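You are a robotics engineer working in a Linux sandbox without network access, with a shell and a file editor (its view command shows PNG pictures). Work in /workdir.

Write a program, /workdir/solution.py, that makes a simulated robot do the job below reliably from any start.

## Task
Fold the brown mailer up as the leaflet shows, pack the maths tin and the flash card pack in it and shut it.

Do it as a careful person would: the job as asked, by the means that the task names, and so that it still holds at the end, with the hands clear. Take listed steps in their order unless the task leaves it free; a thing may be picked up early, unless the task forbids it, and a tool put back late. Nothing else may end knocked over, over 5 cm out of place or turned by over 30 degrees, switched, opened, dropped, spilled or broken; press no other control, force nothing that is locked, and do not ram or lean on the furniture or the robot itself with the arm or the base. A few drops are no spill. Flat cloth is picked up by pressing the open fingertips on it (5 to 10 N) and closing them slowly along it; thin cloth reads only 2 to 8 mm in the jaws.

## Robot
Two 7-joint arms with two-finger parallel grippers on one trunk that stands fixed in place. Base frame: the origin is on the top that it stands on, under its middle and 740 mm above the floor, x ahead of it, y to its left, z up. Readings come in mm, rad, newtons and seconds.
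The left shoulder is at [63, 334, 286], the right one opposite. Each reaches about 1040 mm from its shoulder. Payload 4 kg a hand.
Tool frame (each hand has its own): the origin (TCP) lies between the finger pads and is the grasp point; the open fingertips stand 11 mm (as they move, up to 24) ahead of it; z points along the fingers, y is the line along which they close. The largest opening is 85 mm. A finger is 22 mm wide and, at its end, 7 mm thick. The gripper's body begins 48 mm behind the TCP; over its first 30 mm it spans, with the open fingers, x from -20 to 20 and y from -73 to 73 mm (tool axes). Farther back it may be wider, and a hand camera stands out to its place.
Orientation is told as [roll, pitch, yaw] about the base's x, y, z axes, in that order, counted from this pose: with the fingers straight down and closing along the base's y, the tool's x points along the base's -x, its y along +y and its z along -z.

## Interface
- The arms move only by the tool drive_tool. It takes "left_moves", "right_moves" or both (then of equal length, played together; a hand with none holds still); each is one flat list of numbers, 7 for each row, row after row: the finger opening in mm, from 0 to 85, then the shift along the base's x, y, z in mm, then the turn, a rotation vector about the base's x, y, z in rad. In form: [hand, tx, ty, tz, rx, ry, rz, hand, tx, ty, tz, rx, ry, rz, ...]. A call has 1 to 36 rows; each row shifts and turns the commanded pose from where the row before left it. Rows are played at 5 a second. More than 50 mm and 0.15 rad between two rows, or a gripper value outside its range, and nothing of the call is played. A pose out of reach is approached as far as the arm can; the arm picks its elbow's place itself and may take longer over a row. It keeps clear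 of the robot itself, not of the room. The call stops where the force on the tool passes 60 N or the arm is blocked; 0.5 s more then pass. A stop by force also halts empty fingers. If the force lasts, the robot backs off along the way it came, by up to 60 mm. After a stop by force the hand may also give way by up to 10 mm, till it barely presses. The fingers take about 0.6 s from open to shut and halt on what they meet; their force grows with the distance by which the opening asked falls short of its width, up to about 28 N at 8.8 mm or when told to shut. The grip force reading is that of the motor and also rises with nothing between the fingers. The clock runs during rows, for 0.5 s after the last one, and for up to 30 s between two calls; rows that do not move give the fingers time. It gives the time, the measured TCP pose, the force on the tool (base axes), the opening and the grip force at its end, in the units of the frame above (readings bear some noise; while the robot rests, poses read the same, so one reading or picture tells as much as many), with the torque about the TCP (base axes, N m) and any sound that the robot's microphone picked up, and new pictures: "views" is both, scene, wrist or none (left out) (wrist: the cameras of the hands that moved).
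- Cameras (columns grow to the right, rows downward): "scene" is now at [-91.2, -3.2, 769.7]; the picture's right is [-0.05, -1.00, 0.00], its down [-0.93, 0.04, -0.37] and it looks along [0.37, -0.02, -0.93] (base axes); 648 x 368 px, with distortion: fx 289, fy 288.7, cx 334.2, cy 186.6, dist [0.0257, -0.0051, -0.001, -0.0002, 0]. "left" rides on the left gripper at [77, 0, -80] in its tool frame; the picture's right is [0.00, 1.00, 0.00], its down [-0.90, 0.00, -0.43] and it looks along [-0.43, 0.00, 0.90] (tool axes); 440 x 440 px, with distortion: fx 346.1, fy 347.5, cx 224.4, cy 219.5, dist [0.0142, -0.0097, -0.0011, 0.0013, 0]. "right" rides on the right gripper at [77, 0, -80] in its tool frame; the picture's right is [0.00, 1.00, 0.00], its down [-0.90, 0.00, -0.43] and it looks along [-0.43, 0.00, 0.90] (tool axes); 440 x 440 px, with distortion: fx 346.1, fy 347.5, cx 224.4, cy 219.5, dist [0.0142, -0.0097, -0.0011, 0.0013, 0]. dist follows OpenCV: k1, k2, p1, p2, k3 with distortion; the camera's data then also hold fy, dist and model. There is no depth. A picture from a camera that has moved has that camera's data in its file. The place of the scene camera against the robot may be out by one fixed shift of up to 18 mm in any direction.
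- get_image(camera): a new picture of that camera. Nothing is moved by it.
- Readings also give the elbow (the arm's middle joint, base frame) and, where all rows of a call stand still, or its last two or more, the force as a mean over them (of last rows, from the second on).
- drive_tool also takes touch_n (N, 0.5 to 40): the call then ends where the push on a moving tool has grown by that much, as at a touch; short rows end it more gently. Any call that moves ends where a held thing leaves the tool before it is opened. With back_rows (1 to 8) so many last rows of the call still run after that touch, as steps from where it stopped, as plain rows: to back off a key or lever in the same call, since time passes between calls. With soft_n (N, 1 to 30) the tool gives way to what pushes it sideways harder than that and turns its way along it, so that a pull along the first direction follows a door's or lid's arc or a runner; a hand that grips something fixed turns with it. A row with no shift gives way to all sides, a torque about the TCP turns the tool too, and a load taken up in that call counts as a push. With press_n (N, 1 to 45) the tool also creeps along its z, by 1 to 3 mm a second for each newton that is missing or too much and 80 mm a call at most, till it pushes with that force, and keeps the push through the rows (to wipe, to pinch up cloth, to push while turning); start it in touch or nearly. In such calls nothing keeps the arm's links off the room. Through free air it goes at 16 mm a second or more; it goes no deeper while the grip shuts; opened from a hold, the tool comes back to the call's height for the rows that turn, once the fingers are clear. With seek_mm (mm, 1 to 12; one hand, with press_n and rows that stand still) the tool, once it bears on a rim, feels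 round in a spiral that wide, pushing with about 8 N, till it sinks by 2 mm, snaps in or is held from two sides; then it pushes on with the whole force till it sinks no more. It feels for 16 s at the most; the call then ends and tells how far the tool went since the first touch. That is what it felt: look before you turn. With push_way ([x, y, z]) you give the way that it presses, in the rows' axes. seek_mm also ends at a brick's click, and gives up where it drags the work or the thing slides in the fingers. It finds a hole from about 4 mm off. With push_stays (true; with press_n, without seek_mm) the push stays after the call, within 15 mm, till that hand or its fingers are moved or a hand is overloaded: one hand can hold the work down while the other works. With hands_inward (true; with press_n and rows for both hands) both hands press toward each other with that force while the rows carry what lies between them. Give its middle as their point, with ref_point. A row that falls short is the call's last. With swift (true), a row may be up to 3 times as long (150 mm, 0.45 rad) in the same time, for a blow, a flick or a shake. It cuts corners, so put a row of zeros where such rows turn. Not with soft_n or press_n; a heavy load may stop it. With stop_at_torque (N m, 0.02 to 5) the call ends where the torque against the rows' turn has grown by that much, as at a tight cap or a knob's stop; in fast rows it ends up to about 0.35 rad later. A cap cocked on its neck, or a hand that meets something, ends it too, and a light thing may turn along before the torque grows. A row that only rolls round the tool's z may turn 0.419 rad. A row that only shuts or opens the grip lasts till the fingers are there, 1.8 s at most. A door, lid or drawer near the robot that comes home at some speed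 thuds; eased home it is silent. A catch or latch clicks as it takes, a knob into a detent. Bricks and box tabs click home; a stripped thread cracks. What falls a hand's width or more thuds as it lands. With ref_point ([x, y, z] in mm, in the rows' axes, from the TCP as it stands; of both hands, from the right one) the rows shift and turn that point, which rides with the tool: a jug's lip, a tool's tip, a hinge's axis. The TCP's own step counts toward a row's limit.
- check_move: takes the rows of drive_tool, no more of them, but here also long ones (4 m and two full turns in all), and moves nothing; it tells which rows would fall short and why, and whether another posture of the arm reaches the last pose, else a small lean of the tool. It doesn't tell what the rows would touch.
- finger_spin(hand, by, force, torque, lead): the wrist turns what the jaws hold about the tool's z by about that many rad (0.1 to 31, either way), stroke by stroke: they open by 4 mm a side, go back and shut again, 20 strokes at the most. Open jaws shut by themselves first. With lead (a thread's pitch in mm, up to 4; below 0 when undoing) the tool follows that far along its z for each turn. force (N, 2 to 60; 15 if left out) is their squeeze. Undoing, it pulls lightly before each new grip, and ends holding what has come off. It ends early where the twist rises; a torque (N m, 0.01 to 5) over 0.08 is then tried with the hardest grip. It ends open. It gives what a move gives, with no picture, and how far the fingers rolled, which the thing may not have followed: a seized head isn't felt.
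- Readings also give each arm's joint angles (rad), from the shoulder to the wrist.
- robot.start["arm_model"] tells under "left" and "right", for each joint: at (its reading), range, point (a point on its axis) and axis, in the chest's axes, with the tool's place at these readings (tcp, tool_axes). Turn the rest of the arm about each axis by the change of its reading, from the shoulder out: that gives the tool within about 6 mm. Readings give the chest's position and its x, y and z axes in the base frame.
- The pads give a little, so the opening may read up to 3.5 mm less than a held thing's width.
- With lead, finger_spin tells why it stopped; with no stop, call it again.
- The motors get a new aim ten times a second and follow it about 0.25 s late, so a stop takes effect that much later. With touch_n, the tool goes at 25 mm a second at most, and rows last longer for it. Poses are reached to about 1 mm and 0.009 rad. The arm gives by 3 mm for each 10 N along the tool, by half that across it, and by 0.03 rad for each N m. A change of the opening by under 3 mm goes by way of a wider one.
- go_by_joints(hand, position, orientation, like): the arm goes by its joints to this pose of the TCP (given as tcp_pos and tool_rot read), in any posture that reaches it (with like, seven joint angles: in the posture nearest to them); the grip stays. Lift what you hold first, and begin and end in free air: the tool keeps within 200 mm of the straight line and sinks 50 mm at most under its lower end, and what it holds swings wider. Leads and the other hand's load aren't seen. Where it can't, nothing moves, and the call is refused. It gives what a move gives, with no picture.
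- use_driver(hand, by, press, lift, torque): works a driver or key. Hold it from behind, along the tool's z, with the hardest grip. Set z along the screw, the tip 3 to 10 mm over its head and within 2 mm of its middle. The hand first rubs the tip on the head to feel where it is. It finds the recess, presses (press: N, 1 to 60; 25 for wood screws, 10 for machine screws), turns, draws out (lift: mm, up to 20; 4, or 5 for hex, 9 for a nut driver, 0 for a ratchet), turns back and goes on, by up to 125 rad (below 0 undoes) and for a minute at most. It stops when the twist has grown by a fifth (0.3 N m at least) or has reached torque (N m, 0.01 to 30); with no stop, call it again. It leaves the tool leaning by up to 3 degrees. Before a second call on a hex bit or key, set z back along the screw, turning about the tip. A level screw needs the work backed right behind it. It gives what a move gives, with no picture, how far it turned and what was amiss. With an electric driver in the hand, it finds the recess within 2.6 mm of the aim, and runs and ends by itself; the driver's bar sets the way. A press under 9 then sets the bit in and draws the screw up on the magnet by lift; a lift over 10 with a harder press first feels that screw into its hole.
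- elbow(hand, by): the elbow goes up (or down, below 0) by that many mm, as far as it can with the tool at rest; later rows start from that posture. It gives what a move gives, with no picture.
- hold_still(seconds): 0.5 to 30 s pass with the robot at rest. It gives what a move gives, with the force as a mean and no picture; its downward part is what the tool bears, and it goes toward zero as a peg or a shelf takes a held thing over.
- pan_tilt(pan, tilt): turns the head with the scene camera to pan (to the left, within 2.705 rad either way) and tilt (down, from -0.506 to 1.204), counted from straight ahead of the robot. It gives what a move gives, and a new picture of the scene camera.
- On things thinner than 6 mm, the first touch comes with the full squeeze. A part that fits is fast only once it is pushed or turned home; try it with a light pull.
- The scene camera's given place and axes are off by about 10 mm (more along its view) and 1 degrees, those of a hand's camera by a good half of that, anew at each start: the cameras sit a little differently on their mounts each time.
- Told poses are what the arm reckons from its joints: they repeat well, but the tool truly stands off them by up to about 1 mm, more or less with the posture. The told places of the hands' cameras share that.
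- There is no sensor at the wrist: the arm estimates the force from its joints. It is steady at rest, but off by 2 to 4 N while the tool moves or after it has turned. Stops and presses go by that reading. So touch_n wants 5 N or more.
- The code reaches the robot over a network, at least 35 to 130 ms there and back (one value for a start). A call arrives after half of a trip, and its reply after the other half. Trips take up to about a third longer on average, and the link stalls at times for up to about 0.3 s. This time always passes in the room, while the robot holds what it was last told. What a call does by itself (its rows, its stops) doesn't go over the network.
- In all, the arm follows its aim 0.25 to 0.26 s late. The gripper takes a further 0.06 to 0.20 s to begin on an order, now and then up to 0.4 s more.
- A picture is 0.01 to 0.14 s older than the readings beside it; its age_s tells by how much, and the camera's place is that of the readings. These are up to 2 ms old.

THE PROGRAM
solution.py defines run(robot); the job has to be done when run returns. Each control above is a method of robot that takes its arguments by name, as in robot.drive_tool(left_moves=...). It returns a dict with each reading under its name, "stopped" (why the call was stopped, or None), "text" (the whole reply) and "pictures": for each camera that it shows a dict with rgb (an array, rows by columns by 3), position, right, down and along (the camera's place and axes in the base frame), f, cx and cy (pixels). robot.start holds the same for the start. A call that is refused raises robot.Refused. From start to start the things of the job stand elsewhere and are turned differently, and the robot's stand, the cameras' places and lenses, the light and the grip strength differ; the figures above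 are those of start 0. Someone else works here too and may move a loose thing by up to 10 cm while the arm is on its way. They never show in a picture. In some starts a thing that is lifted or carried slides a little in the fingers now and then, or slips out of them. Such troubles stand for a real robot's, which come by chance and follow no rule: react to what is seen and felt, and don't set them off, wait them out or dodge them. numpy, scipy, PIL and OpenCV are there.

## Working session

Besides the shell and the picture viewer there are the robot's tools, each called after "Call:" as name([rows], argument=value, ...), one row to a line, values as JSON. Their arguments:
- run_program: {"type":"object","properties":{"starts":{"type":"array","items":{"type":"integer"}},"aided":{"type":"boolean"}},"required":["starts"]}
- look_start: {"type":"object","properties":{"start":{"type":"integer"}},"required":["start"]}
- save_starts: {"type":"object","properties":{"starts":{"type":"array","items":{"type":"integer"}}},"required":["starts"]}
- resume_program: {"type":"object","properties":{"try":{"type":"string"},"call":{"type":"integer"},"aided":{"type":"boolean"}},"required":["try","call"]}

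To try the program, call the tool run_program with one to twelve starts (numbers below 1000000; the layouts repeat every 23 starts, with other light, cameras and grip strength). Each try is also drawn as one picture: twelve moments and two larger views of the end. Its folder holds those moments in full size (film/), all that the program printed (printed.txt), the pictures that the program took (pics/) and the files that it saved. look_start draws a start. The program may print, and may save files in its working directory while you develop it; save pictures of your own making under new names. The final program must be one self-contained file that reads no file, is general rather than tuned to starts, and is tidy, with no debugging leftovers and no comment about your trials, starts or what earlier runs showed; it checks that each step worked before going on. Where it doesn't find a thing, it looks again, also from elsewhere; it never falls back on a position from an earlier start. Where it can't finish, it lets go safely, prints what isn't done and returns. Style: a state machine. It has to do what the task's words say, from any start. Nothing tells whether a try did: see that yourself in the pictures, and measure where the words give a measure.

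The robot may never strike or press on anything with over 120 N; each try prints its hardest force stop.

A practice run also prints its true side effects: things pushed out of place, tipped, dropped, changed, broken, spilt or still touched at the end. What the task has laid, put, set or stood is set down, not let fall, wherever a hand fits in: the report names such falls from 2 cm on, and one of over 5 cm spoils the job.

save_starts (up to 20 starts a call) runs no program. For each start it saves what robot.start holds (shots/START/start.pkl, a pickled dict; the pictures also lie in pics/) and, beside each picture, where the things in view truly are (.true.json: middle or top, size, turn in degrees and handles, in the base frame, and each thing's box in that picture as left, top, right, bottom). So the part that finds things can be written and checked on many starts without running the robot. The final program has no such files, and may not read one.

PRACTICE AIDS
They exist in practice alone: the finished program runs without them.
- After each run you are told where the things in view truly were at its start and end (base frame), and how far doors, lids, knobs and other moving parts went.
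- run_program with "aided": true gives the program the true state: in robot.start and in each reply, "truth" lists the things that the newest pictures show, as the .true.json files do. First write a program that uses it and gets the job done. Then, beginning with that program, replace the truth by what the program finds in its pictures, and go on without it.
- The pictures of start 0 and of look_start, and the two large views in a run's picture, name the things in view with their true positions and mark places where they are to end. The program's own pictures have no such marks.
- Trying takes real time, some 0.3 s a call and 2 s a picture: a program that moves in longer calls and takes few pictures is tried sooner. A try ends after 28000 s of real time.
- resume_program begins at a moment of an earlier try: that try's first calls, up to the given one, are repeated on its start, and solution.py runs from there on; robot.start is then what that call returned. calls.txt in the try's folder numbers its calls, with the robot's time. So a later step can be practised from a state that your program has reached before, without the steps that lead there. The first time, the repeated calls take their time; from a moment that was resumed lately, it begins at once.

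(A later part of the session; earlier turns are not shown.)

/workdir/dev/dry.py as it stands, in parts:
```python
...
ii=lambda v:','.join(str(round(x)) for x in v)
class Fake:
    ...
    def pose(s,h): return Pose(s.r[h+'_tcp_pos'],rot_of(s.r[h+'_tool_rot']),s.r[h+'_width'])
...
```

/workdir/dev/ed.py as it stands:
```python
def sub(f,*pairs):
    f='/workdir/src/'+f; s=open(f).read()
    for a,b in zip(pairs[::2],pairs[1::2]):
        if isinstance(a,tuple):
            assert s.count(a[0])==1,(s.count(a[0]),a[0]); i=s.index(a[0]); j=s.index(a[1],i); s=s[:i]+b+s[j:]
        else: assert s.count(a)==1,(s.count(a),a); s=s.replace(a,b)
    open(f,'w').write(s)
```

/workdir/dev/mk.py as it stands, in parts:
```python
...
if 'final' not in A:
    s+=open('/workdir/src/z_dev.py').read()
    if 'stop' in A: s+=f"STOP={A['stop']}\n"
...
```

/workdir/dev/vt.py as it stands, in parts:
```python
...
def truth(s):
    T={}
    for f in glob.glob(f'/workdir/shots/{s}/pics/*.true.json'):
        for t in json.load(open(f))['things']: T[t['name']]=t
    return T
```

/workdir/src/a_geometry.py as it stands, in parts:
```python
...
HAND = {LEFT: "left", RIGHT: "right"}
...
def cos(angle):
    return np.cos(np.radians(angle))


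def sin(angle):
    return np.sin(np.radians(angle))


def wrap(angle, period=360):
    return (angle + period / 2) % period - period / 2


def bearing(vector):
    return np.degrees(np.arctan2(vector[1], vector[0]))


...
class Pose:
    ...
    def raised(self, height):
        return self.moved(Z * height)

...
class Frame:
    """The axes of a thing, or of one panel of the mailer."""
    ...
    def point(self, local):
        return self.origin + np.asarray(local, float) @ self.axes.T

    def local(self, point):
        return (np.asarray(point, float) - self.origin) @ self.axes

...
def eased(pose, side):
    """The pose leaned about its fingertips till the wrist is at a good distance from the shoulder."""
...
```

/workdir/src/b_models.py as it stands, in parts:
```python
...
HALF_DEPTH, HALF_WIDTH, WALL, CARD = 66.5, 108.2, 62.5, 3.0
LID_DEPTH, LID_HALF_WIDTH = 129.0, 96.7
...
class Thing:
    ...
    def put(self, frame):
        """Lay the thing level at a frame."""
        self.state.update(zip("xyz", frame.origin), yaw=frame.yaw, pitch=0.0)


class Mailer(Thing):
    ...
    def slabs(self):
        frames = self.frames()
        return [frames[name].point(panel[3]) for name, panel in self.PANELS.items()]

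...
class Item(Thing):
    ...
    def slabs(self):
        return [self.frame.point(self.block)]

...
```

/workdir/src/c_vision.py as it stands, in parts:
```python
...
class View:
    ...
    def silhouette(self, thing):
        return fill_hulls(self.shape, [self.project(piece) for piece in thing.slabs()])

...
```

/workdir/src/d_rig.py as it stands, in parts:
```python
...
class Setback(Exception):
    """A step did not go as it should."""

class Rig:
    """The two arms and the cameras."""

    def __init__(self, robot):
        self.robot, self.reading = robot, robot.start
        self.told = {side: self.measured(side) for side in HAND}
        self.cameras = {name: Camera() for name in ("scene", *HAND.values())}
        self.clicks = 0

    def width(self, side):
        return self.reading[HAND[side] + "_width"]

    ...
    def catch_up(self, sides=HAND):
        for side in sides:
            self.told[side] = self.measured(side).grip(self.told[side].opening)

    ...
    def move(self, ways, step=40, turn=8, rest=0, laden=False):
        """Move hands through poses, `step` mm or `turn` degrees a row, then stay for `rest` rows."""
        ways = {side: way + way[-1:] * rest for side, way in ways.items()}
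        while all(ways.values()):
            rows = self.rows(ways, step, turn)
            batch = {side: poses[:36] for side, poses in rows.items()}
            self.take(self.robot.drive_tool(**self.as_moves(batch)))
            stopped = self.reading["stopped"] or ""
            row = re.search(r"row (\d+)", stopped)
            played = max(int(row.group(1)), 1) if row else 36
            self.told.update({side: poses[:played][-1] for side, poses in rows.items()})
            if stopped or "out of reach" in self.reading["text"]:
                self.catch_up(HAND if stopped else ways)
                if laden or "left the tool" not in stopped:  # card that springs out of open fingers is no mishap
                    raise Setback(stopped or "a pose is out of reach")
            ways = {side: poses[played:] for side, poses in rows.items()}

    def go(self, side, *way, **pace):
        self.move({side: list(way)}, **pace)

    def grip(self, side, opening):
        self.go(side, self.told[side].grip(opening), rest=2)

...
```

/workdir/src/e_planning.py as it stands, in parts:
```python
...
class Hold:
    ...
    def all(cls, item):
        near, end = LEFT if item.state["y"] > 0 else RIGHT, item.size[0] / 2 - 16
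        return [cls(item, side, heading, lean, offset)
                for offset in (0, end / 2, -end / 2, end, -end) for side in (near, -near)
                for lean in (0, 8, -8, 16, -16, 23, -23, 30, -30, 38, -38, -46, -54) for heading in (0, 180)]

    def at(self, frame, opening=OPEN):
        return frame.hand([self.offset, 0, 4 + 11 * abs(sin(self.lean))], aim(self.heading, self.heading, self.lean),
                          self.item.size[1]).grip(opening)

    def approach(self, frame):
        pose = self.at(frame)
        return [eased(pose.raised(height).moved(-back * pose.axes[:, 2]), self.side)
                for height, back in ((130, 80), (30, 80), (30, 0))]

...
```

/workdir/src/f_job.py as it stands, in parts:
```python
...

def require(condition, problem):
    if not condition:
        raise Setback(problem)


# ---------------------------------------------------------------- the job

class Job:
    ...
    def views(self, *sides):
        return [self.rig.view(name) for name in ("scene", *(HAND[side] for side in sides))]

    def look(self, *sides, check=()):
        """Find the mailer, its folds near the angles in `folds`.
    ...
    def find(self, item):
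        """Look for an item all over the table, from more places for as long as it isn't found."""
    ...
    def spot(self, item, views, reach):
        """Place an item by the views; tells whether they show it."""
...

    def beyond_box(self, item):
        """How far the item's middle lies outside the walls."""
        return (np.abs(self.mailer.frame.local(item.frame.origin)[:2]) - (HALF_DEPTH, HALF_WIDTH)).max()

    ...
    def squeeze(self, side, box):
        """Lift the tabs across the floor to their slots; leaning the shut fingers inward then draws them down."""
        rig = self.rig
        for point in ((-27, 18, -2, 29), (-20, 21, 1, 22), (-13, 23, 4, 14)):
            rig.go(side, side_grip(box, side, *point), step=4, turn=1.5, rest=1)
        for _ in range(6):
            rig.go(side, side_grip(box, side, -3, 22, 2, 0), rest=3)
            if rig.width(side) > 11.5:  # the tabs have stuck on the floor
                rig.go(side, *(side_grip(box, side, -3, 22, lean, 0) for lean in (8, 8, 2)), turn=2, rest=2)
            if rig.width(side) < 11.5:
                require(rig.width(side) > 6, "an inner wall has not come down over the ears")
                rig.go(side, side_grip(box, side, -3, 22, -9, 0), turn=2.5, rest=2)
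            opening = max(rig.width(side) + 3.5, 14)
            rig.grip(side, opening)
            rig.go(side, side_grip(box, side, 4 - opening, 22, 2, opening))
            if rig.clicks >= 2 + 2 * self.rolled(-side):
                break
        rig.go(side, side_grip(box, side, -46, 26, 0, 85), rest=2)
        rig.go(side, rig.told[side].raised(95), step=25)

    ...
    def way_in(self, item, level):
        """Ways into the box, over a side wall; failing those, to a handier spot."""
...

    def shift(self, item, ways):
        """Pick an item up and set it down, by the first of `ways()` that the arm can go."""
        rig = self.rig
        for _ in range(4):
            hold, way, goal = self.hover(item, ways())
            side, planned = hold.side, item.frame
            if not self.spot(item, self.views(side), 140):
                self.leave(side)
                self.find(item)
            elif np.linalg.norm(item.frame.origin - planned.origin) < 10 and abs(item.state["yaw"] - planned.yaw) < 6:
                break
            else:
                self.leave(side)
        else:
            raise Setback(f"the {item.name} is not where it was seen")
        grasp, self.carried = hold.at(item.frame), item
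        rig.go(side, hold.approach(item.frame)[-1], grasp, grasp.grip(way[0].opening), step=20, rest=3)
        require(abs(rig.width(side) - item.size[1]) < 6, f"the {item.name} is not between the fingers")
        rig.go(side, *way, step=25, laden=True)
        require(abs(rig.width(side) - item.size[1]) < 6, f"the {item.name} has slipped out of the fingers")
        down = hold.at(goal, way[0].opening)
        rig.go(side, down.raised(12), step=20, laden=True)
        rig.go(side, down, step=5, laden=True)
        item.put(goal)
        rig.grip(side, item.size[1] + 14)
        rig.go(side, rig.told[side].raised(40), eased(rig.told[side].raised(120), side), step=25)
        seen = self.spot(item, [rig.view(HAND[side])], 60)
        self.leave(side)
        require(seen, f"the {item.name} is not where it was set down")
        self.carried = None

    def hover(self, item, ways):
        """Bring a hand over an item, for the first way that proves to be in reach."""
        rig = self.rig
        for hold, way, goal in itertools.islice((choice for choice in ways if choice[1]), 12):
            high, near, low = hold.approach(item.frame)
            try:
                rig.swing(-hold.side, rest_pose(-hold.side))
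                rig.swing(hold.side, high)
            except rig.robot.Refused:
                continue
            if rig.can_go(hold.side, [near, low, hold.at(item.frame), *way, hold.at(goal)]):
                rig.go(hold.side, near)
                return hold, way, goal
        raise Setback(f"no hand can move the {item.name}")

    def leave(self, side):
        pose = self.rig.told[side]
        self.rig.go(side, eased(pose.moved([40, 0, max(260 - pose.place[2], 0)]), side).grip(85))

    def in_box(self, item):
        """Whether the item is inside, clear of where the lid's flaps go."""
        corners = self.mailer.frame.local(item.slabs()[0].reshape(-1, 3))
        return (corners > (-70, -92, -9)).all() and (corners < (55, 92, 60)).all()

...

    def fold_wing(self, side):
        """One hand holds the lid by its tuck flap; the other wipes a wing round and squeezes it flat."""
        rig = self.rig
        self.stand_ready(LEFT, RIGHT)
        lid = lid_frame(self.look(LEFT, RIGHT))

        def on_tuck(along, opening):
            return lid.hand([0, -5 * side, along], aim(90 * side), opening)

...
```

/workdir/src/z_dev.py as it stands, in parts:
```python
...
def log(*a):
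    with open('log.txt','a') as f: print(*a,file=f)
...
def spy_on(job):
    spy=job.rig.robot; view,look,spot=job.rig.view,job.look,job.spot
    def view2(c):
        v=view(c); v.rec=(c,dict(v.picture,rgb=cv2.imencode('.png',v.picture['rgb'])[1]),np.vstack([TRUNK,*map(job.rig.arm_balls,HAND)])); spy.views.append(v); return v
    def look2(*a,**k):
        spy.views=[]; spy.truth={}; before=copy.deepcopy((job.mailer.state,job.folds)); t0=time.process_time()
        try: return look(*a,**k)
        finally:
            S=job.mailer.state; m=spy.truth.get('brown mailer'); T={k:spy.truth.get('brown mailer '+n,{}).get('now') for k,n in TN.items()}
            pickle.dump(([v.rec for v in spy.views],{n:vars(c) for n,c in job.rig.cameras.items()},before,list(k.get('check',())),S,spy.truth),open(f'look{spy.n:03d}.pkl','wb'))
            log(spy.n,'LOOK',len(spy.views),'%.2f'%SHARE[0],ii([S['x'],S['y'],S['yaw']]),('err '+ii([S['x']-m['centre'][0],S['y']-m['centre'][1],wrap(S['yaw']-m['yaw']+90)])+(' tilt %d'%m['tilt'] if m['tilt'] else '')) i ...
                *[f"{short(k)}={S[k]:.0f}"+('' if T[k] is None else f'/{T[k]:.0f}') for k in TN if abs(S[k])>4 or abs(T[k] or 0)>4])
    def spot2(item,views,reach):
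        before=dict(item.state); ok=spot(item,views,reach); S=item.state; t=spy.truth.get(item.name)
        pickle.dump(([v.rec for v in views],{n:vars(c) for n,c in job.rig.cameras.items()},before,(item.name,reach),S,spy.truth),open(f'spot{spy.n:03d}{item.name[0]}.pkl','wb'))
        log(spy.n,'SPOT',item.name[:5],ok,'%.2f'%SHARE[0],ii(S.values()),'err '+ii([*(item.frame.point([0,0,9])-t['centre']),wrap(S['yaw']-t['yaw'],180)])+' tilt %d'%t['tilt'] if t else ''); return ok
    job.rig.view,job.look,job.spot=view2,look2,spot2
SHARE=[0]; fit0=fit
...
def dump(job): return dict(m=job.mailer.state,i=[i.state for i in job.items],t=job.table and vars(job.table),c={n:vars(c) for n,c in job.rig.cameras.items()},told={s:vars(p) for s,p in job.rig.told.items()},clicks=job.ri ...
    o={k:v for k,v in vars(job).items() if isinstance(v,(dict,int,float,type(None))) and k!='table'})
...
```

```bash
cd /workdir; awk '/^== 10/{p=1} p' runs/058_start17/log.txt | head -60 | cut -c1-220; cat dev/dry.py | head -70
```

```text
== 10 pack the maths tin from call 208 t 409.7
209 LOOK 1 0.98 231,5,-15 err 0,-2,0 front=86/85 back=87 feL=90/90 beL=90/90 oL=87/90 tL=81/85 iL=98/94 feR=88/90 beR=89 oR=91/90 tR=81/88 iR=98/91
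210 . 414.2 go hover:1286 l p 330,650,280 F 0,-1,0 w 85.2 q -53,17,-4,92,1,72,-1 
211 . 419.4 go hover:1287 r p 216,-520,235 F 0,-3,0 w 85.2 q -54,1,-10,120,6,64,41 
212 . hover:1290 every row is in reach
213 . 420.7 dr hover:1291 r p 216,-519,135 F 2,-5,0 w 74.4 q -57,13,-15,131,13,43,32 
215 SPOT maths True 0.81 200,-519,0,180,0 err -3,1,0,0 tilt 0
216 MOVED shift:1265 maths 203,-520,8,-180,0 > 265,-516,9,-177,0
216 . 424.9 dr shift:1265 r p 202,-520,25 F 1,-4,0 w 55.2 q -48,32,-3,140,27,15,19 
217 MOVED shift:1267 maths 265,-516,9,-177,0 > 250,66,85,-103,8
217 . 432.2 dr shift:1267 r p 236,6,111 F 1,-3,0 w 54.5 q 39,36,-37,107,26,55,-13 
218 MOVED shift:1270 maths 250,66,85,-103,8 > 249,68,37,-104,9
218 . 433.6 dr shift:1270 r p 234,8,44 F 1,-4,9 w 54.0 q 43,43,-32,110,33,45,-20 
219 MOVED shift:1271 maths 249,68,37,-104,9 > 249,69,32,-104,10
219 . 434.7 dr shift:1271 r p 234,8,38 F 0,-4,24 w 54.0 q 44,43,-31,111,35,44,-22 
220 MOVED shift:1273 maths 249,69,32,-104,10 > 249,68,12,-103,0
220 . 437.4 dr shift:1273 r p 234,8,39 F 1,-2,-1 w 68.4 q 45,43,-30,111,35,44,-22 
221 . 439.1 dr shift:1274 r p 233,6,149 F 4,-2,-1 w 68.4 q 37,32,-39,105,23,60,-12 
222 SPOT maths True 1.00 249,68,3,-103,0 err 0,0,0,0 tilt 0
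223 . 440.4 dr leave:1297 r p 272,7,261 F 2,-3,-1 w 85.2 q 31,26,-42,90,18,79,0 
224 LOOK 1 1.00 224,47,-13 err 0,-3,0 front=86/84 back=87/87 feL=90 beL=90 oL=86 tL=81/85 iL=98 feR=89/90 beR=90/90 oR=90/90 tR=81/88 iR=98/91
225 . 442.2 dr let_go:878 l p 330,650,280 F 1,-1,0 w 85.2 q -53,17,-4,92,1,72,-1 
226 . 443.7 dr let_go:878 l p 330,650,370 F 0,0,-1 w 85.2 q -52,14,-3,78,1,87,-1 
227 . 444.5 dr let_go:878 l p 330,650,370 F 1,0,-1 w 85.2 q -52,15,-3,78,1,88,-1 
228 . 445.6 dr let_go:878 r p 272,7,260 F 1,-3,0 w 85.2 q 32,26,-42,90,18,80,-1 
229 . 447.2 dr let_go:878 r p 276,19,350 F 1,-4,-1 w 85.2 q 33,25,-43,75,17,95,1 
230 . 447.9 dr let_go:878 r p 276,19,350 F 1,-3,-1 w 85.2 q 33,25,-43,74,17,95,1 
231 . 451.1 go stand_ready:864 r p 390,-220,210 F 4,-3,-2 w 85.2 q -16,25,-18,103,-18,70,-48 
232 . 454.2 go stand_ready:864 l p 390,220,209 F 0,2,1 w 85.2 q -15,25,-17,103,-18,71,-48 
235 LOOK 3 0.97 223,49,-13 err -1,-1,0 front=84/84 back=86 feL=82/90 beL=89/90 oL=90/90 tL=81/85 iL=98/95 feR=87/90 beR=90 oR=90/90 tR=81/88 iR=98/91
== 10 pack the maths tin from call 235 t 454.2
236 LOOK 1 1.00 224,49,-13 err 0,-1,0 front=86/84 back=87 feL=90/90 beL=90/90 oL=87/90 tL=81/85 iL=98/95 feR=88/90 beR=90 oR=88/90 tR=81/88 iR=98
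237 . 456.6 dr let_go:878 l p 390,220,209 F 1,2,0 w 85.2 q -15,25,-17,103,-19,70,-48 
238 . 458.1 dr let_go:878 l p 416,258,288 F 0,-1,-1 w 85.2 q -18,23,-16,90,-17,87,-49 
239 . 458.9 dr let_go:878 l p 416,257,288 F 1,0,0 w 85.2 q -18,23,-16,90,-17,87,-49 
240 . 460.0 dr let_go:878 r p 390,-220,210 F 2,-3,0 w 85.2 q -16,25,-18,103,-18,70,-48 
241 . 461.7 dr let_go:878 r p 416,-257,288 F 2,-3,-1 w 85.2 q -19,23,-16,90,-17,87,-49 
242 . 462.5 dr let_go:878 r p 416,-257,288 F 2,-3,-1 w 85.2 q -19,23,-16,90,-17,87,-49 
243 . 464.0 go stand_ready:864 l p 390,219,210 F 0,2,1 w 85.2 q -16,25,-18,103,-18,70,-48 
244 . 465.6 go stand_ready:864 r p 389,-220,209 F 3,-5,2 w 85.2 q -15,25,-17,104,-19,70,-48 
247 LOOK 3 0.98 223,50,-13 err -1,0,0 front=84/84 back=86 feL=82/90 beL=90/90 oL=90/90 tL=81/85 iL=98/95 feR=86/90 beR=90 oR=88/90 tR=76/88 iR=99/91
== 10 pack the maths tin from call 247 t 465.6
248 LOOK 1 0.98 224,49,-13 err 0,-1,0 front=86/84 back=87 feL=90/90 beL=90 oL=88/90 tL=81/85 iL=98/95 feR=88/90 beR=90 oR=88/90 tR=81/88 iR=98/91
249 . 467.7 dr let_go:878 l p 390,220,210 F 1,0,1 w 85.2 q -16,25,-18,103,-18,70,-48 
250 . 469.2 dr let_go:878 l p 416,258,288 F -1,-1,0 w 85.2 q -19,23,-17,90,-17,87,-49 
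251 . 470.0 dr let_go:878 l p 416,257,288 F -1,0,0 w 85.2 q -19,23,-17,90,-17,87,-49 
252 . 471.1 dr let_go:878 r p 390,-220,210 F 3,-5,1 w 85.2 q -15,25,-17,103,-19,70,-48 
253 . 472.7 dr let_go:878 r p 416,-257,288 F 2,-4,-1 w 85.2 q -18,23,-15,90,-17,87,-48 
254 . 473.4 dr let_go:878 r p 416,-257,288 F 2,-5,-1 w 85.2 q -18,23,-15,90,-17,87,-48 
255 . 475.0 go stand_ready:864 l p 390,220,210 F 1,2,-1 w 85.2 q -15,25,-17,103,-19,70,-48 
256 . 476.6 go stand_ready:864 r p 390,-220,210 F 1,-4,1 w 85.2 q -16,25,-18,103,-18,70,-48 
259 LOOK 3 0.96 222,49,-13 err -2,-1,0 front=84/84 back=87 feL=82/90 beL=90/90 oL=90/90 tL=81/85 iL=98/95 feR=87/90 beR=90 oR=90/90 tR=81/88 iR=98/91
== 10 pack the maths tin from call 259 t 476.6
260 LOOK 1 1.00 224,49,-13 err 0,-1,0 front=86/84 back=87 feL=90/90 beL=90/90 oL=88/90 tL=81/85 iL=98/95 feR=88/90 beR=90 oR=88/90 tR=81/88 iR=98
261 . 478.8 dr let_go:878 l p 390,220,210 F 0,0,0 w 85.2 q -15,25,-17,103,-19,70,-48 
262 . 480.4 dr let_go:878 l p 416,257,288 F 0,-1,-1 w 85.2 q -18,23,-16,90,-17,87,-48 
263 . 481.1 dr let_go:878 l p 416,257,288 F 0,0,1 w 85.2 q -18,23,-16,90,-17,87,-48 
264 . 482.3 dr let_go:878 r p 390,-220,210 F 0,-3,1 w 85.2 q -16,25,-18,103,-18,70,-48 
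265 . 483.8 dr let_go:878 r p 416,-258,289 F 0,-2,-1 w 85.2 q -19,23,-17,90,-17,87,-49 
266 . 484.5 dr let_go:878 r p 416,-257,288 F 1,-2,-1 w 85.2 q -19,23,-17,90,-17,87,-49 
"""Kinematic dry run: perfect vision, reports reach and clearance warnings."""
from vt import *
import vt
ii=lambda v:','.join(str(round(x)) for x in v)
class Fake:
    class Refused(Exception): pass
    def __init__(s,n): s.start=pickle.load(open(f'/workdir/shots/{n}/start.pkl','rb')); s.r=dict(s.start,text='',stopped=None); s.warn={}; s.t=0
    def pose(s,h): return Pose(s.r[h+'_tcp_pos'],rot_of(s.r[h+'_tool_rot']),s.r[h+'_width'])
    def check(s):
        f=sys._getframe(1)
        while not isinstance(f.f_locals.get('self'),Job): f=f.f_back
        P={k:s.pose(h) for k,h in HAND.items()}; B={k:hand_balls(p) for k,p in P.items()}; A=np.vstack(list(B.values()))
        for n,v,lim in [('hands',gap(B[1],B[-1]),5),('trunk',gap(A,TRUNK),5),('table',(A[:,2]-A[:,3]).min(),-3)]+[('wrist'+HAND[k][0],np.linalg.norm(P[k].wrist-shoulder(k)),247) for k in P]:
            key=f'{f.f_code.co_name}:{f.f_lineno} {n}'
            if v<lim: s.warn[key]=min(s.warn.get(key,999),round(v))
    def drive_tool(s,**k):
        R={h:np.reshape(k[h+'_moves'],(-1,7)) for h in HAND.values() if h+'_moves' in k}
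        for i in range(len(next(iter(R.values())))):
            for h,r in R.items():
                r=r[i]; assert np.linalg.norm(r[1:4])<=50 and np.linalg.norm(r[4:])<=.15 and 0<=r[0]<=85
                s.r[h+'_tcp_pos']=np.array(s.r[h+'_tcp_pos'])+r[1:4]; s.r[h+'_tool_rot']=(Rotation.from_rotvec(r[4:])*Rotation.from_euler('xyz',s.r[h+'_tool_rot'])).as_euler('xyz'); s.r[h+'_width']=r[0]
            s.check(); s.t+=.2
        s.t+=.7; return dict(s.r)
    def go_by_joints(s,hand,position,orientation,like): s.r[hand+'_tcp_pos']=position; s.r[hand+'_tool_rot']=orientation; s.check(); s.t+=4; return dict(s.r)
    def check_move(s,**k): return {'text':'every row is in reach'}
EDGE={9:275,6:335,7:335,10:335,11:335,18:335}
def dry(n,jig=None):
    r=Fake(n); j=Job(r); T=truth(n); m=T['brown mailer']; j.mailer.put(Frame.level(*m['centre'][:2],m['yaw']-90))
    for it in j.items: it.put(Frame.level(*T[it.name]['centre'][:2],T[it.name]['yaw']))
    t=j.table=Table.__new__(Table); t.edge=EDGE.get(n,370); C=t.CELLS; y=m['centre'][1]; t.bare=np.uint8((C[...,0]<t.edge)&(C[...,1]>(-410 if y>90 else -520))&(C[...,1]<(480 if y<-50 else 600))&(np.hypot(C[...,0]-60,abs(C[...,1])-330)>55)&(np.hypot(C[...,0],C[...,1])>60))
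    if jig and not jig(j): return
    j.look=lambda *a,**k:(j.mailer.state.update(j.folds),j.mailer.frame)[1]; j.views=lambda *a:[]; j.rig.view=lambda c:None; j.spot=lambda *a,**k:True; vt.require=lambda *a:0; j.rig.clicks=4
    hover=j.hover; out=[]
    def hv(item,ways):
        t=time.time(); h,w,g=hover(item,ways); out.append(f"{item.name[0]}({ii([*item.frame.origin[:2],item.frame.yaw])}){HAND[h.side][0]}{h.lean}>{'box' if g.origin[2] else ii([*g.origin[:2],g.yaw])}"+(f' {time.time()-t:.0f}s' if time.time()-t>2 else '')); return h,w,g
    j.hover=hv
    for s in HAND: j.rig.told[s]=rest_pose(s); r.r[HAND[s]+'_tcp_pos']=rest_pose(s).place; r.r[HAND[s]+'_tool_rot']=[0,0,np.radians(50*s+180)]
    try:
        for name in list(STATES)[1:]:
            if not jig or 'pack' in name or 'room' in name: STATES[name][0](j)
            elif 'roll the left' in name:
                j.folds.update({"front":86,"back":85,**{(k,s):a for s in HAND for k,a in (('outer',90),('top',82),('inner',98),('front ear',90),('back ear',90))}}); j.mailer.put(j.station(('roll',1)))
    except Setback as e: out.append(f'FAIL {name} {e} '+str([ii(i.state.values()) for i in j.items]))
    return f"{n} {r.t:.0f}s "+' '.join(out)+' '+' '.join(f'[{k} {v}]' for k,v in r.warn.items())
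if __name__=='__main__':
    for n in map(int,sys.argv[1:]) if sys.argv[1:] else range(23): print(dry(n),flush=True)
```

```bash
cd /workdir; cat runs/*/log.txt runs/*/printed.txt 2>/dev/null | grep -i 'out of reach' | sed -E 's/^.*(left|right) hand/hand/; s/[0-9.]+/N/g' | cut -c1-330 | sort | uniq -c | sort -rn | head -12; cat runs/058_start22/calls.txt | sed -n 192,194p | cut -c1-400; cat runs/0[45]*/log.txt | grep -A1 -E 'MOVED shift' | grep SPOT | head -0; grep -h -E '!!' runs/04[4-9]*/log.txt runs/05*/log.txt | sed -E 's/^[0-9]+ //; s/[0-9.]+/N/g' | cut -c1-110 | sort | uniq -c | sort -rn | head -30
```

```text
     27 hand out of reach, approached as far as the arm can: row N (row N: joint N, N at its end (N is at the shoulder); short by N mm and N rad)
      9 Could not fold the left wing and the tuck flap: a pose is out of reach
      8 hand out of reach, approached as far as the arm can: row N (row N: the arm would meet the other arm; short by N mm and N rad)']
      5 hand out of reach, approached as far as the arm can: row N (row N: joint N at its end (N is at the shoulder); short by N mm and N rad)
      5 Could not shut the lid: a pose is out of reach
      4 hand out of reach, approached as far as the arm can: row N (row N: the arm can't take that pose from this posture; short by N mm and N rad)
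      4 Could not roll the right wall: a pose is out of reach
      3 hand out of reach, approached as far as the arm can: row N (row N: the arm would meet the robot's body; short by N mm and N rad)
      1 hand out of reach, approached as far as the arm can: row N (row N: joint N, N at its end (N is at the shoulder); short by N mm and N rad)']
      1 Could not make room: a pose is out of reach
192 370.2 s drive_tool
193 372.6 s drive_tool
194 374.6 s drive_tool
     11 !! roll_right:N stopped in row N (left hand): the held thing left the tool; th
      8 !! shut:N stopped in row N (right hand): the held thing left the tool; t
      6 !! squeeze:N stopped in row N (left hand): the held thing left the tool; th
      6 !! roll_wall:N stopped in row N (left hand): the held thing left the tool; th
      5 !! squeeze:N stopped in row N (right hand): the held thing left the tool; t
      4 !! squeeze:N right hand out of reach, approached as far as the arm can: row N (row N: the arm can't take that 
      4 !! roll:N stopped in row N (right hand): the held thing left the tool; t
      4 !! roll:N stopped in row N (left hand): the held thing left the tool; th
      4 !! goN:N stopped in row N (left hand): the held thing left the tool; th
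      3 !! shut:N left hand out of reach, approached as far as the arm can: row N (row N: the arm would meet the robot
      3 !! fold_tuck:N stopped in row N (right hand): the held thing left the tool; 
      2 !! shut:N left hand out of reach, approached as far as the arm can: row N (row N: joint N at its end (N is at 
      2 !! roll:N stopped in row N (right hand): the held thing left the tool; 
      2 !! raise_front:N stopped in row N (right hand): the force on the tool passed its limit at N N (the readings ar
      2 !! let_go:N stopped in row N (left hand): the held thing left the tool; th
      2 !! let_go:N right hand out of reach, approached as far as the arm can: row N (row N: joint N at its end (N is 
      1 !! shut:N stopped in row N (left hand): the force on the tool passed its limit at N N (the readings are from a
      1 !! shift:N stopped in row N (right hand): the held thing left the tool; t
      1 !! shift:N stopped in row N (left hand): the held thing left the tool; t
      1 !! roll_wall:N stopped in row N (left hand): the force on the tool passed its limit at N N (the readings are f
      1 !! roll:N stopped in row N (right hand): the force on the tool passed its limit at N N (the readings are from 
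      1 !! roll:N stopped in row N (left hand): the force on the tool passed its limit at N N (the readings are from a
      1 !! refused go_by_joints survey:N it found no way there; nothing moved
      1 !! leave:N right hand out of reach, approached as far as the arm can: row N (row N: joint N at its end (N is a
      1 !! fold_wing:N stopped in row N (right hand): the held thing left the tool; t
```

```bash
cd /workdir; for d in $(grep -l '!! raise_front' runs/04[4-9]*/log.txt runs/05*/log.txt) runs/058_start22/log.txt runs/058_start19/log.txt; do echo "# $d"; awk '/^== 2/{p++} p==1' $d | grep -v 'go stand' | sed -n 1,15p | sed -E 's/ q [-0-9,]+//' | cut -c1-170; done; grep -n "low = -1.2" solution.py
```

```text
# runs/048_start6/log.txt
== 2 raise the front wall from call 22 t 64.7
27 LOOK 3 0.94 211,48,5 err 0,-2,-1
28 . 76.8 dr raise_front:978 r p 210,13,34 F 2,0,2 w 0.0 
29 LOOK 1 0.99 211,48,5 err 0,-2,-1
30 . 78.9 dr raise_front:981 r p 210,12,28 F 1,-4,24 w 0.0 
31 . 81.2 dr raise_front:982 l p 360,74,100 F 2,3,0 w 60.0 
33 LOOK 2 0.96 211,49,5 err 0,-1,-1
34 . 82.8 dr raise_front:985 l p 360,74,26 F 2,3,0 w 60.0 
35 . 85.2 dr raise_front:986 l p 357,74,19 F 20,6,-3 w 59.7 
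36 . 86.4 dr raise_front:987 l p 348,72,20 F 0,2,0 w 60.0 
36 !! raise_front:987 stopped in row 3 (right hand): the force on the tool passed its limit at 60 N (the readings are from after the stop); the commanded pose is now the 
37 . 88.0 dr let_go:858 l p 348,72,20 F 1,3,1 w 85.1 
38 . 89.6 dr let_go:858 l p 345,74,110 F 4,3,2 w 85.1 
39 . 92.0 dr let_go:858 l p 345,74,280 F 2,4,0 w 85.1 
40 . 93.4 dr let_go:858 r p 209,12,29 F 2,0,1 w 24.9 
# runs/058_start18/log.txt
== 2 raise the front wall from call 41 t 91.1
46 LOOK 3 0.95 162,145,11 err 0,0,0
47 . 102.8 dr raise_front:998 r p 164,109,35 F 1,-4,-1 w 0.0 
48 LOOK 1 0.98 162,145,11 err 0,0,0
49 . 104.8 dr raise_front:1001 r p 164,109,29 F 0,-7,16 w 0.0 
50 . 107.0 dr raise_front:1002 l p 309,183,100 F 2,-3,3 w 59.6 
52 LOOK 2 0.94 162,146,10 err -1,1,-1
53 . 108.5 dr raise_front:1005 l p 309,184,26 F 3,-4,2 w 59.6 
54 . 110.9 dr raise_front:1007 l p 299,181,21 F 11,-3,2 w 59.6 
55 . 116.1 dr raise_front:1008 l p 302,187,24 F 3,-1,2 w 59.6 
56 . 118.1 dr raise_front:1011 l p 296,182,35 F 12,2,-1 w 61.2 
57 . 119.0 dr raise_front:1012 l p 293,182,38 F 3,-1,0 w 59.6 
57 !! raise_front:1012 stopped in row 3 (right hand): the force on the tool passed its limit at 60 N (the readings are from after the stop); the commanded pose is now the
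58 . 120.6 dr let_go:878 l p 293,182,39 F 3,-1,1 w 84.8 
59 . 122.2 dr let_go:878 l p 343,191,114 F 2,-2,0 w 84.8 
# runs/058_start22/log.txt
== 2 raise the front wall from call 35 t 83.1
40 LOOK 3 0.97 155,121,-3 err 1,0,0
41 . 95.4 dr raise_front:998 r p 148,85,35 F -2,-2,-2 w 0.0 
42 LOOK 1 1.00 155,120,-3 err 1,-1,0
43 . 97.5 dr raise_front:1001 r p 148,85,28 F -5,-6,16 w 0.0 
44 . 99.8 dr raise_front:1002 l p 307,122,99 F -5,2,2 w 59.9 
46 LOOK 2 0.93 156,121,-3 err 2,0,0
47 . 101.4 dr raise_front:1005 l p 307,124,25 F -4,1,2 w 59.9 
48 . 103.8 dr raise_front:1007 l p 297,123,20 F 4,0,5 w 59.9 
49 . 109.0 dr raise_front:1008 l p 302,129,24 F -2,1,1 w 59.9 
50 . 111.0 dr raise_front:1011 l p 285,126,35 F -5,0,0 w 59.9 
51 . 117.0 dr raise_front:1012 l p 338,123,125 F -6,1,0 w 59.9 
52 . 118.2 dr raise_front:1013 r p 148,84,132 F -2,-1,-2 w 0.0 
53 . 122.0 dr stand_ready:863 r p 390,-220,210 F -3,-2,-1 w 85.1 
54 . 124.2 dr stand_ready:863 l p 390,220,210 F -6,0,2 w 85.1 
# runs/058_start19/log.txt
== 2 raise the front wall from call 67 t 152.5
72 LOOK 3 0.96 191,97,23 err 0,-2,0
73 . 162.5 dr raise_front:998 r p 199,63,35 F 1,3,1 w 0.0 
74 LOOK 1 0.99 191,97,23 err 0,-2,0
75 . 164.7 dr raise_front:1001 r p 200,62,28 F 0,-2,20 w 0.0 
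76 . 166.5 dr raise_front:1002 l p 325,166,99 F -1,2,-4 w 60.0 
78 LOOK 2 0.98 191,97,23 err 0,-2,0
79 . 168.3 dr raise_front:1005 l p 325,166,25 F -3,1,-3 w 60.0 
80 . 170.8 dr raise_front:1007 l p 316,162,20 F 10,9,-2 w 59.6 
81 . 176.0 dr raise_front:1008 l p 318,167,24 F 3,5,-2 w 60.5 
82 . 178.1 dr raise_front:1011 l p 312,161,36 F 8,7,-4 w 60.5 
83 . 184.1 dr raise_front:1012 l p 353,179,125 F 0,3,-3 w 60.0 
84 . 185.4 dr raise_front:1013 r p 200,61,133 F 1,3,0 w 0.0 
85 . 188.3 dr stand_ready:863 r p 389,-221,210 F 1,5,4 w 85.1 
86 . 189.9 dr stand_ready:863 l p 389,220,211 F -2,2,-3 w 85.1 
1006:        low = -1.2 if scoop(1, 72, 0, 4, -0.7, -1).place[0] < self.table.edge else 0.5  # not to catch on the table's edge
```

```bash
cd /workdir; cat > dev/rf.py <<'E'
import glob,re,sys,numpy as np
for f in sorted(sum([glob.glob(f'/workdir/runs/{p}*/log.txt') for p in sys.argv[1:]],[])):
    s=open(f).read()
    for blk in re.findall(r'== 2 raise.*?(?=\n== |\Z)',s,re.S):
        L=[l for l in blk.split('\n') if 'dr raise_front' in l]
        if len(L)<5: continue
        looks=[l for l in blk.split('\n') if 'LOOK' in l]; x,y,yaw=map(float,looks[2].split()[4].split(','))
        u=np.array([np.cos(np.radians(yaw)),np.sin(np.radians(yaw)),0])
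        F=[np.array(l.split(' F ')[1].split()[0].split(','),float) for l in L]; Z=[l.split(' p ')[1].split()[0].split(',')[2] for l in L]
        print(f.split('/')[3],L[3].split()[5],f'{x:.0f},{y:.0f},{yaw:.0f}',looks[2].split()[6],'hold',int(F[1][2]),' '.join(f'[{(a-F[3])@u:.0f},{(a-F[3])[2]:.0f}]' for a,z in list(zip(F,Z))[4:-1]),re.findall(r'front=\S+',' '.join(looks[3:]))[:1],'!!' if '!!' in blk else '')
E
python3 dev/rf.py 04 05; grep -h "commanded pose" runs/*/log.txt runs/*/printed.txt | awk '{print length($0), $0}' | sort -rn | head -2 | cut -c1-600
```

```text
041_start16 l 172,14,10 1,0,0 hold 27 [10,1] [2,1] [6,-1] [-2,0] ['front=46/45'] 
043_start0 r 181,-128,32 -2,0,0 hold 20 [7,0] [4,-1] [12,-2] [0,-2] ['front=44/42'] 
043_start2 l 272,168,-12 0,0,0 hold 17 [9,0] [4,-1] [10,0] [-2,-2] ['front=44/44'] 
043_start8 r 257,-74,-3 0,0,0 hold 18 [11,3] [4,1] [11,-3] [-1,-2] ['front=45/44'] 
045_start10 l 147,118,-10 0,0,-1 hold 24 [10,0] [3,0] [7,0] [-1,1] ['front=43/44'] 
045_start11 l 140,34,-5 0,-1,0 hold 22 [9,0] [3,0] [8,-3] [-1,-1] ['front=44/45'] 
045_start13 l 201,139,-22 -1,-1,0 hold 16 [12,-1] [6,-2] [12,0] [3,2] ['front=44/44'] 
045_start17 l 198,106,21 -1,0,-1 hold 21 [12,0] [4,2] [10,0] [-2,0] ['front=45/44'] 
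045_start21 r 235,-25,27 -1,0,0 hold 22 [11,-1] [4,-1] [8,-1] [1,-1] ['front=45/45'] 
045_start9 r 168,-83,11 1,-1,0 hold 19 [9,1] [1,-4] [6,-3] [-3,-1] ['front=46/44'] 
048_start1 r 221,-73,17 -1,1,0 hold 19 [7,1] [3,-3] [9,-3] [-1,-3] ['front=45/44'] 
048_start12 l 278,90,17 0,0,0 hold 16 [8,-1] [5,-3] [10,-3] [0,-2] ['front=45/44'] 
048_start14 l 205,183,-10 0,0,0 hold 20 [9,0] [3,1] [9,1] [0,2] ['front=42/42'] 
048_start3 l 258,50,17 1,0,0 hold 15 [7,2] [3,1] [12,0] [1,2] ['front=45/45'] 
048_start4 r 196,-12,-12 0,1,0 hold 28 [11,-1] [3,1] [9,-1] [-1,1] ['front=46/45'] 
048_start5 l 259,94,-26 3,0,-1 hold 17 [8,1] [0,-6] [9,-4] [-1,-2] ['front=46/43'] 
048_start6 l 211,49,5 0,-1,-1 hold 24 [18,-3] [] !!
048_start6 l 207,47,5 0,-2,0 hold 23 [9,2] [2,1] [8,0] [0,1] ['front=44/44'] 
048_start7 l 159,4,16 1,1,0 hold 26 [9,1] [4,-3] [8,-4] [-1,-2] ['front=47/46'] 
058_start15 l 235,136,-17 1,0,0 hold 17 [5,-2] [2,-3] [6,-3] [-1,-2] ['front=44/43'] 
058_start17 l 198,106,21 -1,0,-1 hold 22 [11,1] [3,2] [11,0] [-1,0] ['front=45/44'] 
058_start18 l 162,146,10 -1,1,-1 hold 16 [8,0] [1,0] [10,-3] ['front=6/6'] !!
058_start18 l 154,145,12 -1,0,0 hold 16 [11,1] [-0,1] [8,0] [0,-2] ['front=45/45'] 
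058_start19 l 191,97,23 0,-2,0 hold 20 [15,1] [7,1] [12,-1] [4,0] ['front=46/44'] 
058_start22 l 156,121,-3 2,0,0 hold 16 [8,3] [2,-1] [-1,-2] [-2,-2] ['front=5/5'] 
058_start22 l 150,122,-2 1,0,-1 hold 17 [7,2] [1,5] [8,1] [1,2] ['front=44/44'] 
304 11    >> ["right joints allow a turn about the tool's z of: [1.745, -6.283]", 'stops so far: 1, the hardest at 65 N', 'stopped in row 5 (left hand): the force on the tool passed its limit at 65 N (the readings are from after the stop) (hand on the other arm); the commanded pose is now the measured one']
291 28 touch t=40.4 r p [195.9 -13.   26.9] err [-0.1  0.   6.9] 0.2d F [-2.2  0.5  1.6] w 0.0 q [ 0.9  0.7 -0.4  2.2  0.6  0.4 -1.8] stopped in row 9 (right hand): the force on the tool changed by as much as was asked; the commanded pose now lies on the row's line, as far along as the tool got
```

```bash
cd /workdir/dev; cat > /tmp/e.py <<'E'
import sys; sys.path.insert(0,'/workdir/dev')
from ed import sub
sub('d_rig.py','''class Rig:
''','''def require(condition, problem):
    if not condition:
        raise Setback(problem)


class Rig:
''',
('''            if stopped or "out of reach" in self.reading["text"]:''','''            ways = {side: poses[played:]'''),
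'''            shortfalls = re.findall(r"short by ([\\d.]+) mm and ([\\d.]+) rad", self.reading["text"])
            if stopped or shortfalls:
                self.catch_up(HAND if stopped else ways)
            if laden or "left the tool" not in stopped:  # card that springs out of open fingers is no mishap
                require(not stopped, stopped)
            require(all(float(mm) < 3 and float(rad) < 0.1 for mm, rad in shortfalls), "a pose is out of reach")
''')
sub('f_job.py','''def require(condition, problem):
    if not condition:
        raise Setback(problem)


''','',
('''    def shift(self, item, ways):''','''    def hover(self'''),
'''    def shift(self, item, ways):
        """Pick an item up and set it down, by the first of `ways()` that the arm can go."""
        rig = self.rig
        hold, way, goal = self.reach_for(item, ways)
        side, grasp, self.carried = hold.side, hold.at(item.frame), item
        rig.go(side, hold.approach(item.frame)[-1], step=20)
        require(abs(self.slid(item, side)) < 12, f"the {item.name} has been moved")
        rig.go(side, grasp, grasp.grip(way[0].opening), step=15, rest=3)
        require(abs(rig.width(side) - item.size[1]) < 6, f"the {item.name} is not between the fingers")
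        require(abs(self.slid(item, side)) < 12, f"the {item.name} has been moved")
        rig.go(side, *way, step=25, laden=True)
        require(abs(rig.width(side) - item.size[1]) < 6, f"the {item.name} has slipped out of the fingers")
        item.put(hold.held(rig.told[side]))
        down = hold.at(goal, way[0].opening).moved(-self.slid(item, side) * goal.axes[:, 0])
        rig.go(side, down.raised(way[-1].place[2] - down.place[2]), down.raised(12), step=20, laden=True)
        rig.go(side, down, step=5, laden=True)
        item.put(goal)
        rig.grip(side, item.size[1] + 14)
        rig.go(side, rig.told[side].raised(40), eased(rig.told[side].raised(120), side), step=25)
        seen = self.spot(item, [rig.view(HAND[side])], 60)
        self.leave(side)
        require(seen, f"the {item.name} is not where it was set down")
        self.carried = None

    def reach_for(self, item, ways):
        """Hover over an item, and choose the way anew for as long as the item turns out to lie elsewhere."""
        for _ in range(4):
            hold, way, goal = self.hover(item, ways())
            planned = item.frame
            seen = self.spot(item, self.views(hold.side), 140)
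            moved = np.linalg.norm(item.frame.origin - planned.origin)
            if seen and moved < 10 and abs(wrap(item.frame.yaw - planned.yaw)) < 6:
                return hold, way, goal
            self.leave(hold.side)
            if not seen:
                self.find(item)
        raise Setback(f"the {item.name} is not where it was seen")

''',
'''    def beyond_box(self, item):''','''    def slid(self, item, side):
        """How far along its length an item lies from where it should, as the hand right over it sees."""
        view, frame = self.rig.view(HAND[side]), item.frame

        def agreement(slide):
            item.state.update(zip("xyz", frame.point(slide * X)))
            return view.agreement(item) - 10 * abs(slide)

        slide = max(range(-80, 81, 2), key=agreement)
        there = agreement(slide) > 0.4 * (view.silhouette(item) > view.hidden).sum()
        item.state.update(zip("xyz", frame.origin))
        require(there, f"the {item.name} is not under the hand")
        return slide

    def beyond_box(self, item):''',
('''    def in_box(self, item):''','''    def fold_wing(self'''),
'''    def room_around(self, item):
        """The least distance from an item to the walls and the lid, below zero where it sticks out."""
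        corners = self.mailer.frame.local(item.slabs()[0].reshape(-1, 3))
        return ((HALF_DEPTH, LID_HALF_WIDTH, WALL) - np.abs(corners)).min()

    def pack(self, item):
        """Lay the tin on the floor of the box and the cards on the tin, clear of where the lid's flaps go."""
        level = CARD if item is self.tin else CARD + self.tin.size[2]
        for _ in range(3):
            self.look()
            if self.room_around(item) > -5 and not any(way for _, way, _ in self.way_in(item, level)):
                return
            self.shift(item, lambda: self.way_in(item, level))
            if self.room_around(item) > 11:
                return
        require(self.room_around(item) > -5, f"the {item.name} is not in the box")

''',
'''            if rig.width(side) < 11.5:
                require(rig.width(side) > 6, "an inner wall has not come down over the ears")
''','''            require(rig.width(side) > 6, "an inner wall has not come down over the ears")
            if rig.width(side) < 11.5:
''')
sub('e_planning.py','''    def approach(self, frame):''','''    def held(self, pose):
        """Where a hand has the item, taken as level."""
        turned = Frame.level(0, 0, bearing(pose.axes[:, 1]) + 90 - self.heading)
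        return Frame(pose.place - self.at(turned).place, turned.axes)

    def approach(self, frame):''')
sub('z_dev.py','''    job.rig.view,job.look,job.spot=view2,look2,spot2''','''    slid=job.slid
    def slid2(item,side):
        r=None
        try: r=slid(item,side); return r
        finally:
            v=spy.views[-1]; t=spy.truth.get(item.name); S=item.state
            pickle.dump(([v.rec],{n:vars(c) for n,c in job.rig.cameras.items()},dict(S),(item.name,0),S,spy.truth),open(f'spot{spy.n:03d}{item.name[0]}.pkl','wb'))
            log(spy.n,'SLID',item.name[:5],r,'%.2f'%(v.agreement(item)/(v.silhouette(item)>v.hidden).sum()),'true '+ii(item.frame.local(t['centre'])-[0,0,9])+' tilt %d'%t['tilt'] if t else '')
    job.rig.view,job.look,job.spot,job.slid=view2,look2,spot2,slid2''')
E
python3 /tmp/e.py; sed -i 's/j.spot=lambda \*a,\*\*k:True;/j.spot=lambda *a,**k:True; j.slid=lambda *a:0;/' dry.py; python3 mk.py; python3 dry.py | cut -c1-250
```

```text
0 517s f(71,168,109)l16>240,320,180 m(247,-449,-152)r16>260,-200,-150 m(260,-200,-150)r8>box f(240,320,180)l16>box [shut:1411 hands 4]
1 561s m(261,-404,-168)r16>260,-200,180 m(260,-200,180)r8>box f(247,367,128)r8>box [shut:1411 hands 4]
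2 523s m(133,-154,113)r16>260,-340,30 m(260,-340,30)l8>box f(221,508,16)l8>box [shut:1411 hands 4]
3 581s m(205,-326,-59)r30>280,-360,-30 m(280,-360,-30)r8>box f(205,343,14)l23>240,240,0 3s f(240,240,0)l16>box [shut:1411 hands 4]
4 583s m(194,-336,-101)r38>300,-360,-120 m(300,-360,-120)r8>box f(193,400,-164)l23>240,240,180 3s f(240,240,180)l16>box [shut:1411 hands 4]
5 526s m(249,-200,-146)r16>260,-340,-150 m(260,-340,-150)l8>box f(255,473,-67)l16>box [shut:1411 hands 4]
6 536s m(217,-380,85)l-8>box f(216,397,-144)l16>box [shut:1411 hands 4]
7 556s m(240,-347,147)r16>240,-480,180 m(240,-480,180)r8>box f(207,407,-49)r-23>box [shut:1411 hands 4]
8 535s f(168,232,145)l23>240,320,180 m(307,-410,103)r0>box f(240,320,180)l16>box [shut:1411 hands 4]
9 525s f(74,208,-142)r8>180,320,0 m(177,-522,64)l-46>180,-260,60 m(180,-260,60)l0>box f(180,320,0)r8>box [raise_side:1131 wristr 238] [raise_side:1132 wristr 238] [wipe_over:1205 wristr 246] [wipe_over:1205 wristl 246] [shut:1411 hands 4]
10 570s m(7,-119,150)l0>220,-160,-150 m(220,-160,-150)r23>220,-360,180 m(220,-360,180)r30>240,-200,180 m(240,-200,180)r8>box f(218,460,-151)l16>box [shut:1411 hands 4]
11 516s m(235,-346,144)r16>240,-480,180 m(240,-480,180)r8>box f(189,441,-34)l30>220,260,-30 3s f(220,260,-30)l16>box [shut:1411 hands 4]
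12 527s m(68,-205,10)r38>280,-360,-30 m(280,-360,-30)r8>box f(339,395,94)l0>box [shut:1411 hands 4]
13 523s m(118,-191,-135)l8>280,440,150 m(280,440,150)l8>box f(313,550,-28)l0>box [shut:1411 hands 4]
14 496s m(174,-182,-56)l8>260,-340,30 m(260,-340,30)l8>box f(229,561,25)l0>box [shut:1411 hands 4]
15 502s m(150,-188,54)l0>320,480,90 m(320,480,90)l0>box f(174,518,-172)l16>box [shut:1411 hands 4]
16 582s m(202,-367,-158)r30>240,-200,180 m(240,-200,180)r8>box f(217,353,176)l23>240,240,180 3s f(240,240,180)l16>box [shut:1411 hands 4]
17 513s m(172,-207,-49)r-46>300,360,-60 m(300,360,-60)l8>box f(20,466,25)l38>240,320,0 3s f(240,320,0)l16>box [shut:1411 hands 4]
18 502s m(93,-162,15)l8>280,440,90 m(280,440,90)l8>box f(203,611,-95)l0>box [shut:1411 hands 4]
19 519s m(40,-178,-178)l16>280,-340,-150 m(280,-340,-150)r8>box f(227,430,7)l16>box [shut:1411 hands 4]
20 555s m(195,-356,-128)r30>300,-340,-120 m(300,-340,-120)r8>box f(234,364,91)l-30>box [shut:1411 hands 4]
21 584s m(250,-328,180)r16>300,-360,-120 f(307,299,122)l8>280,320,180 m(300,-360,-120)r8>box f(280,320,180)l8>box [shut:1411 hands 4]
22 496s m(179,-219,36)l-8>300,360,120 m(300,360,120)l8>box f(201,528,-179)l8>box [shut:1411 hands 4]
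```

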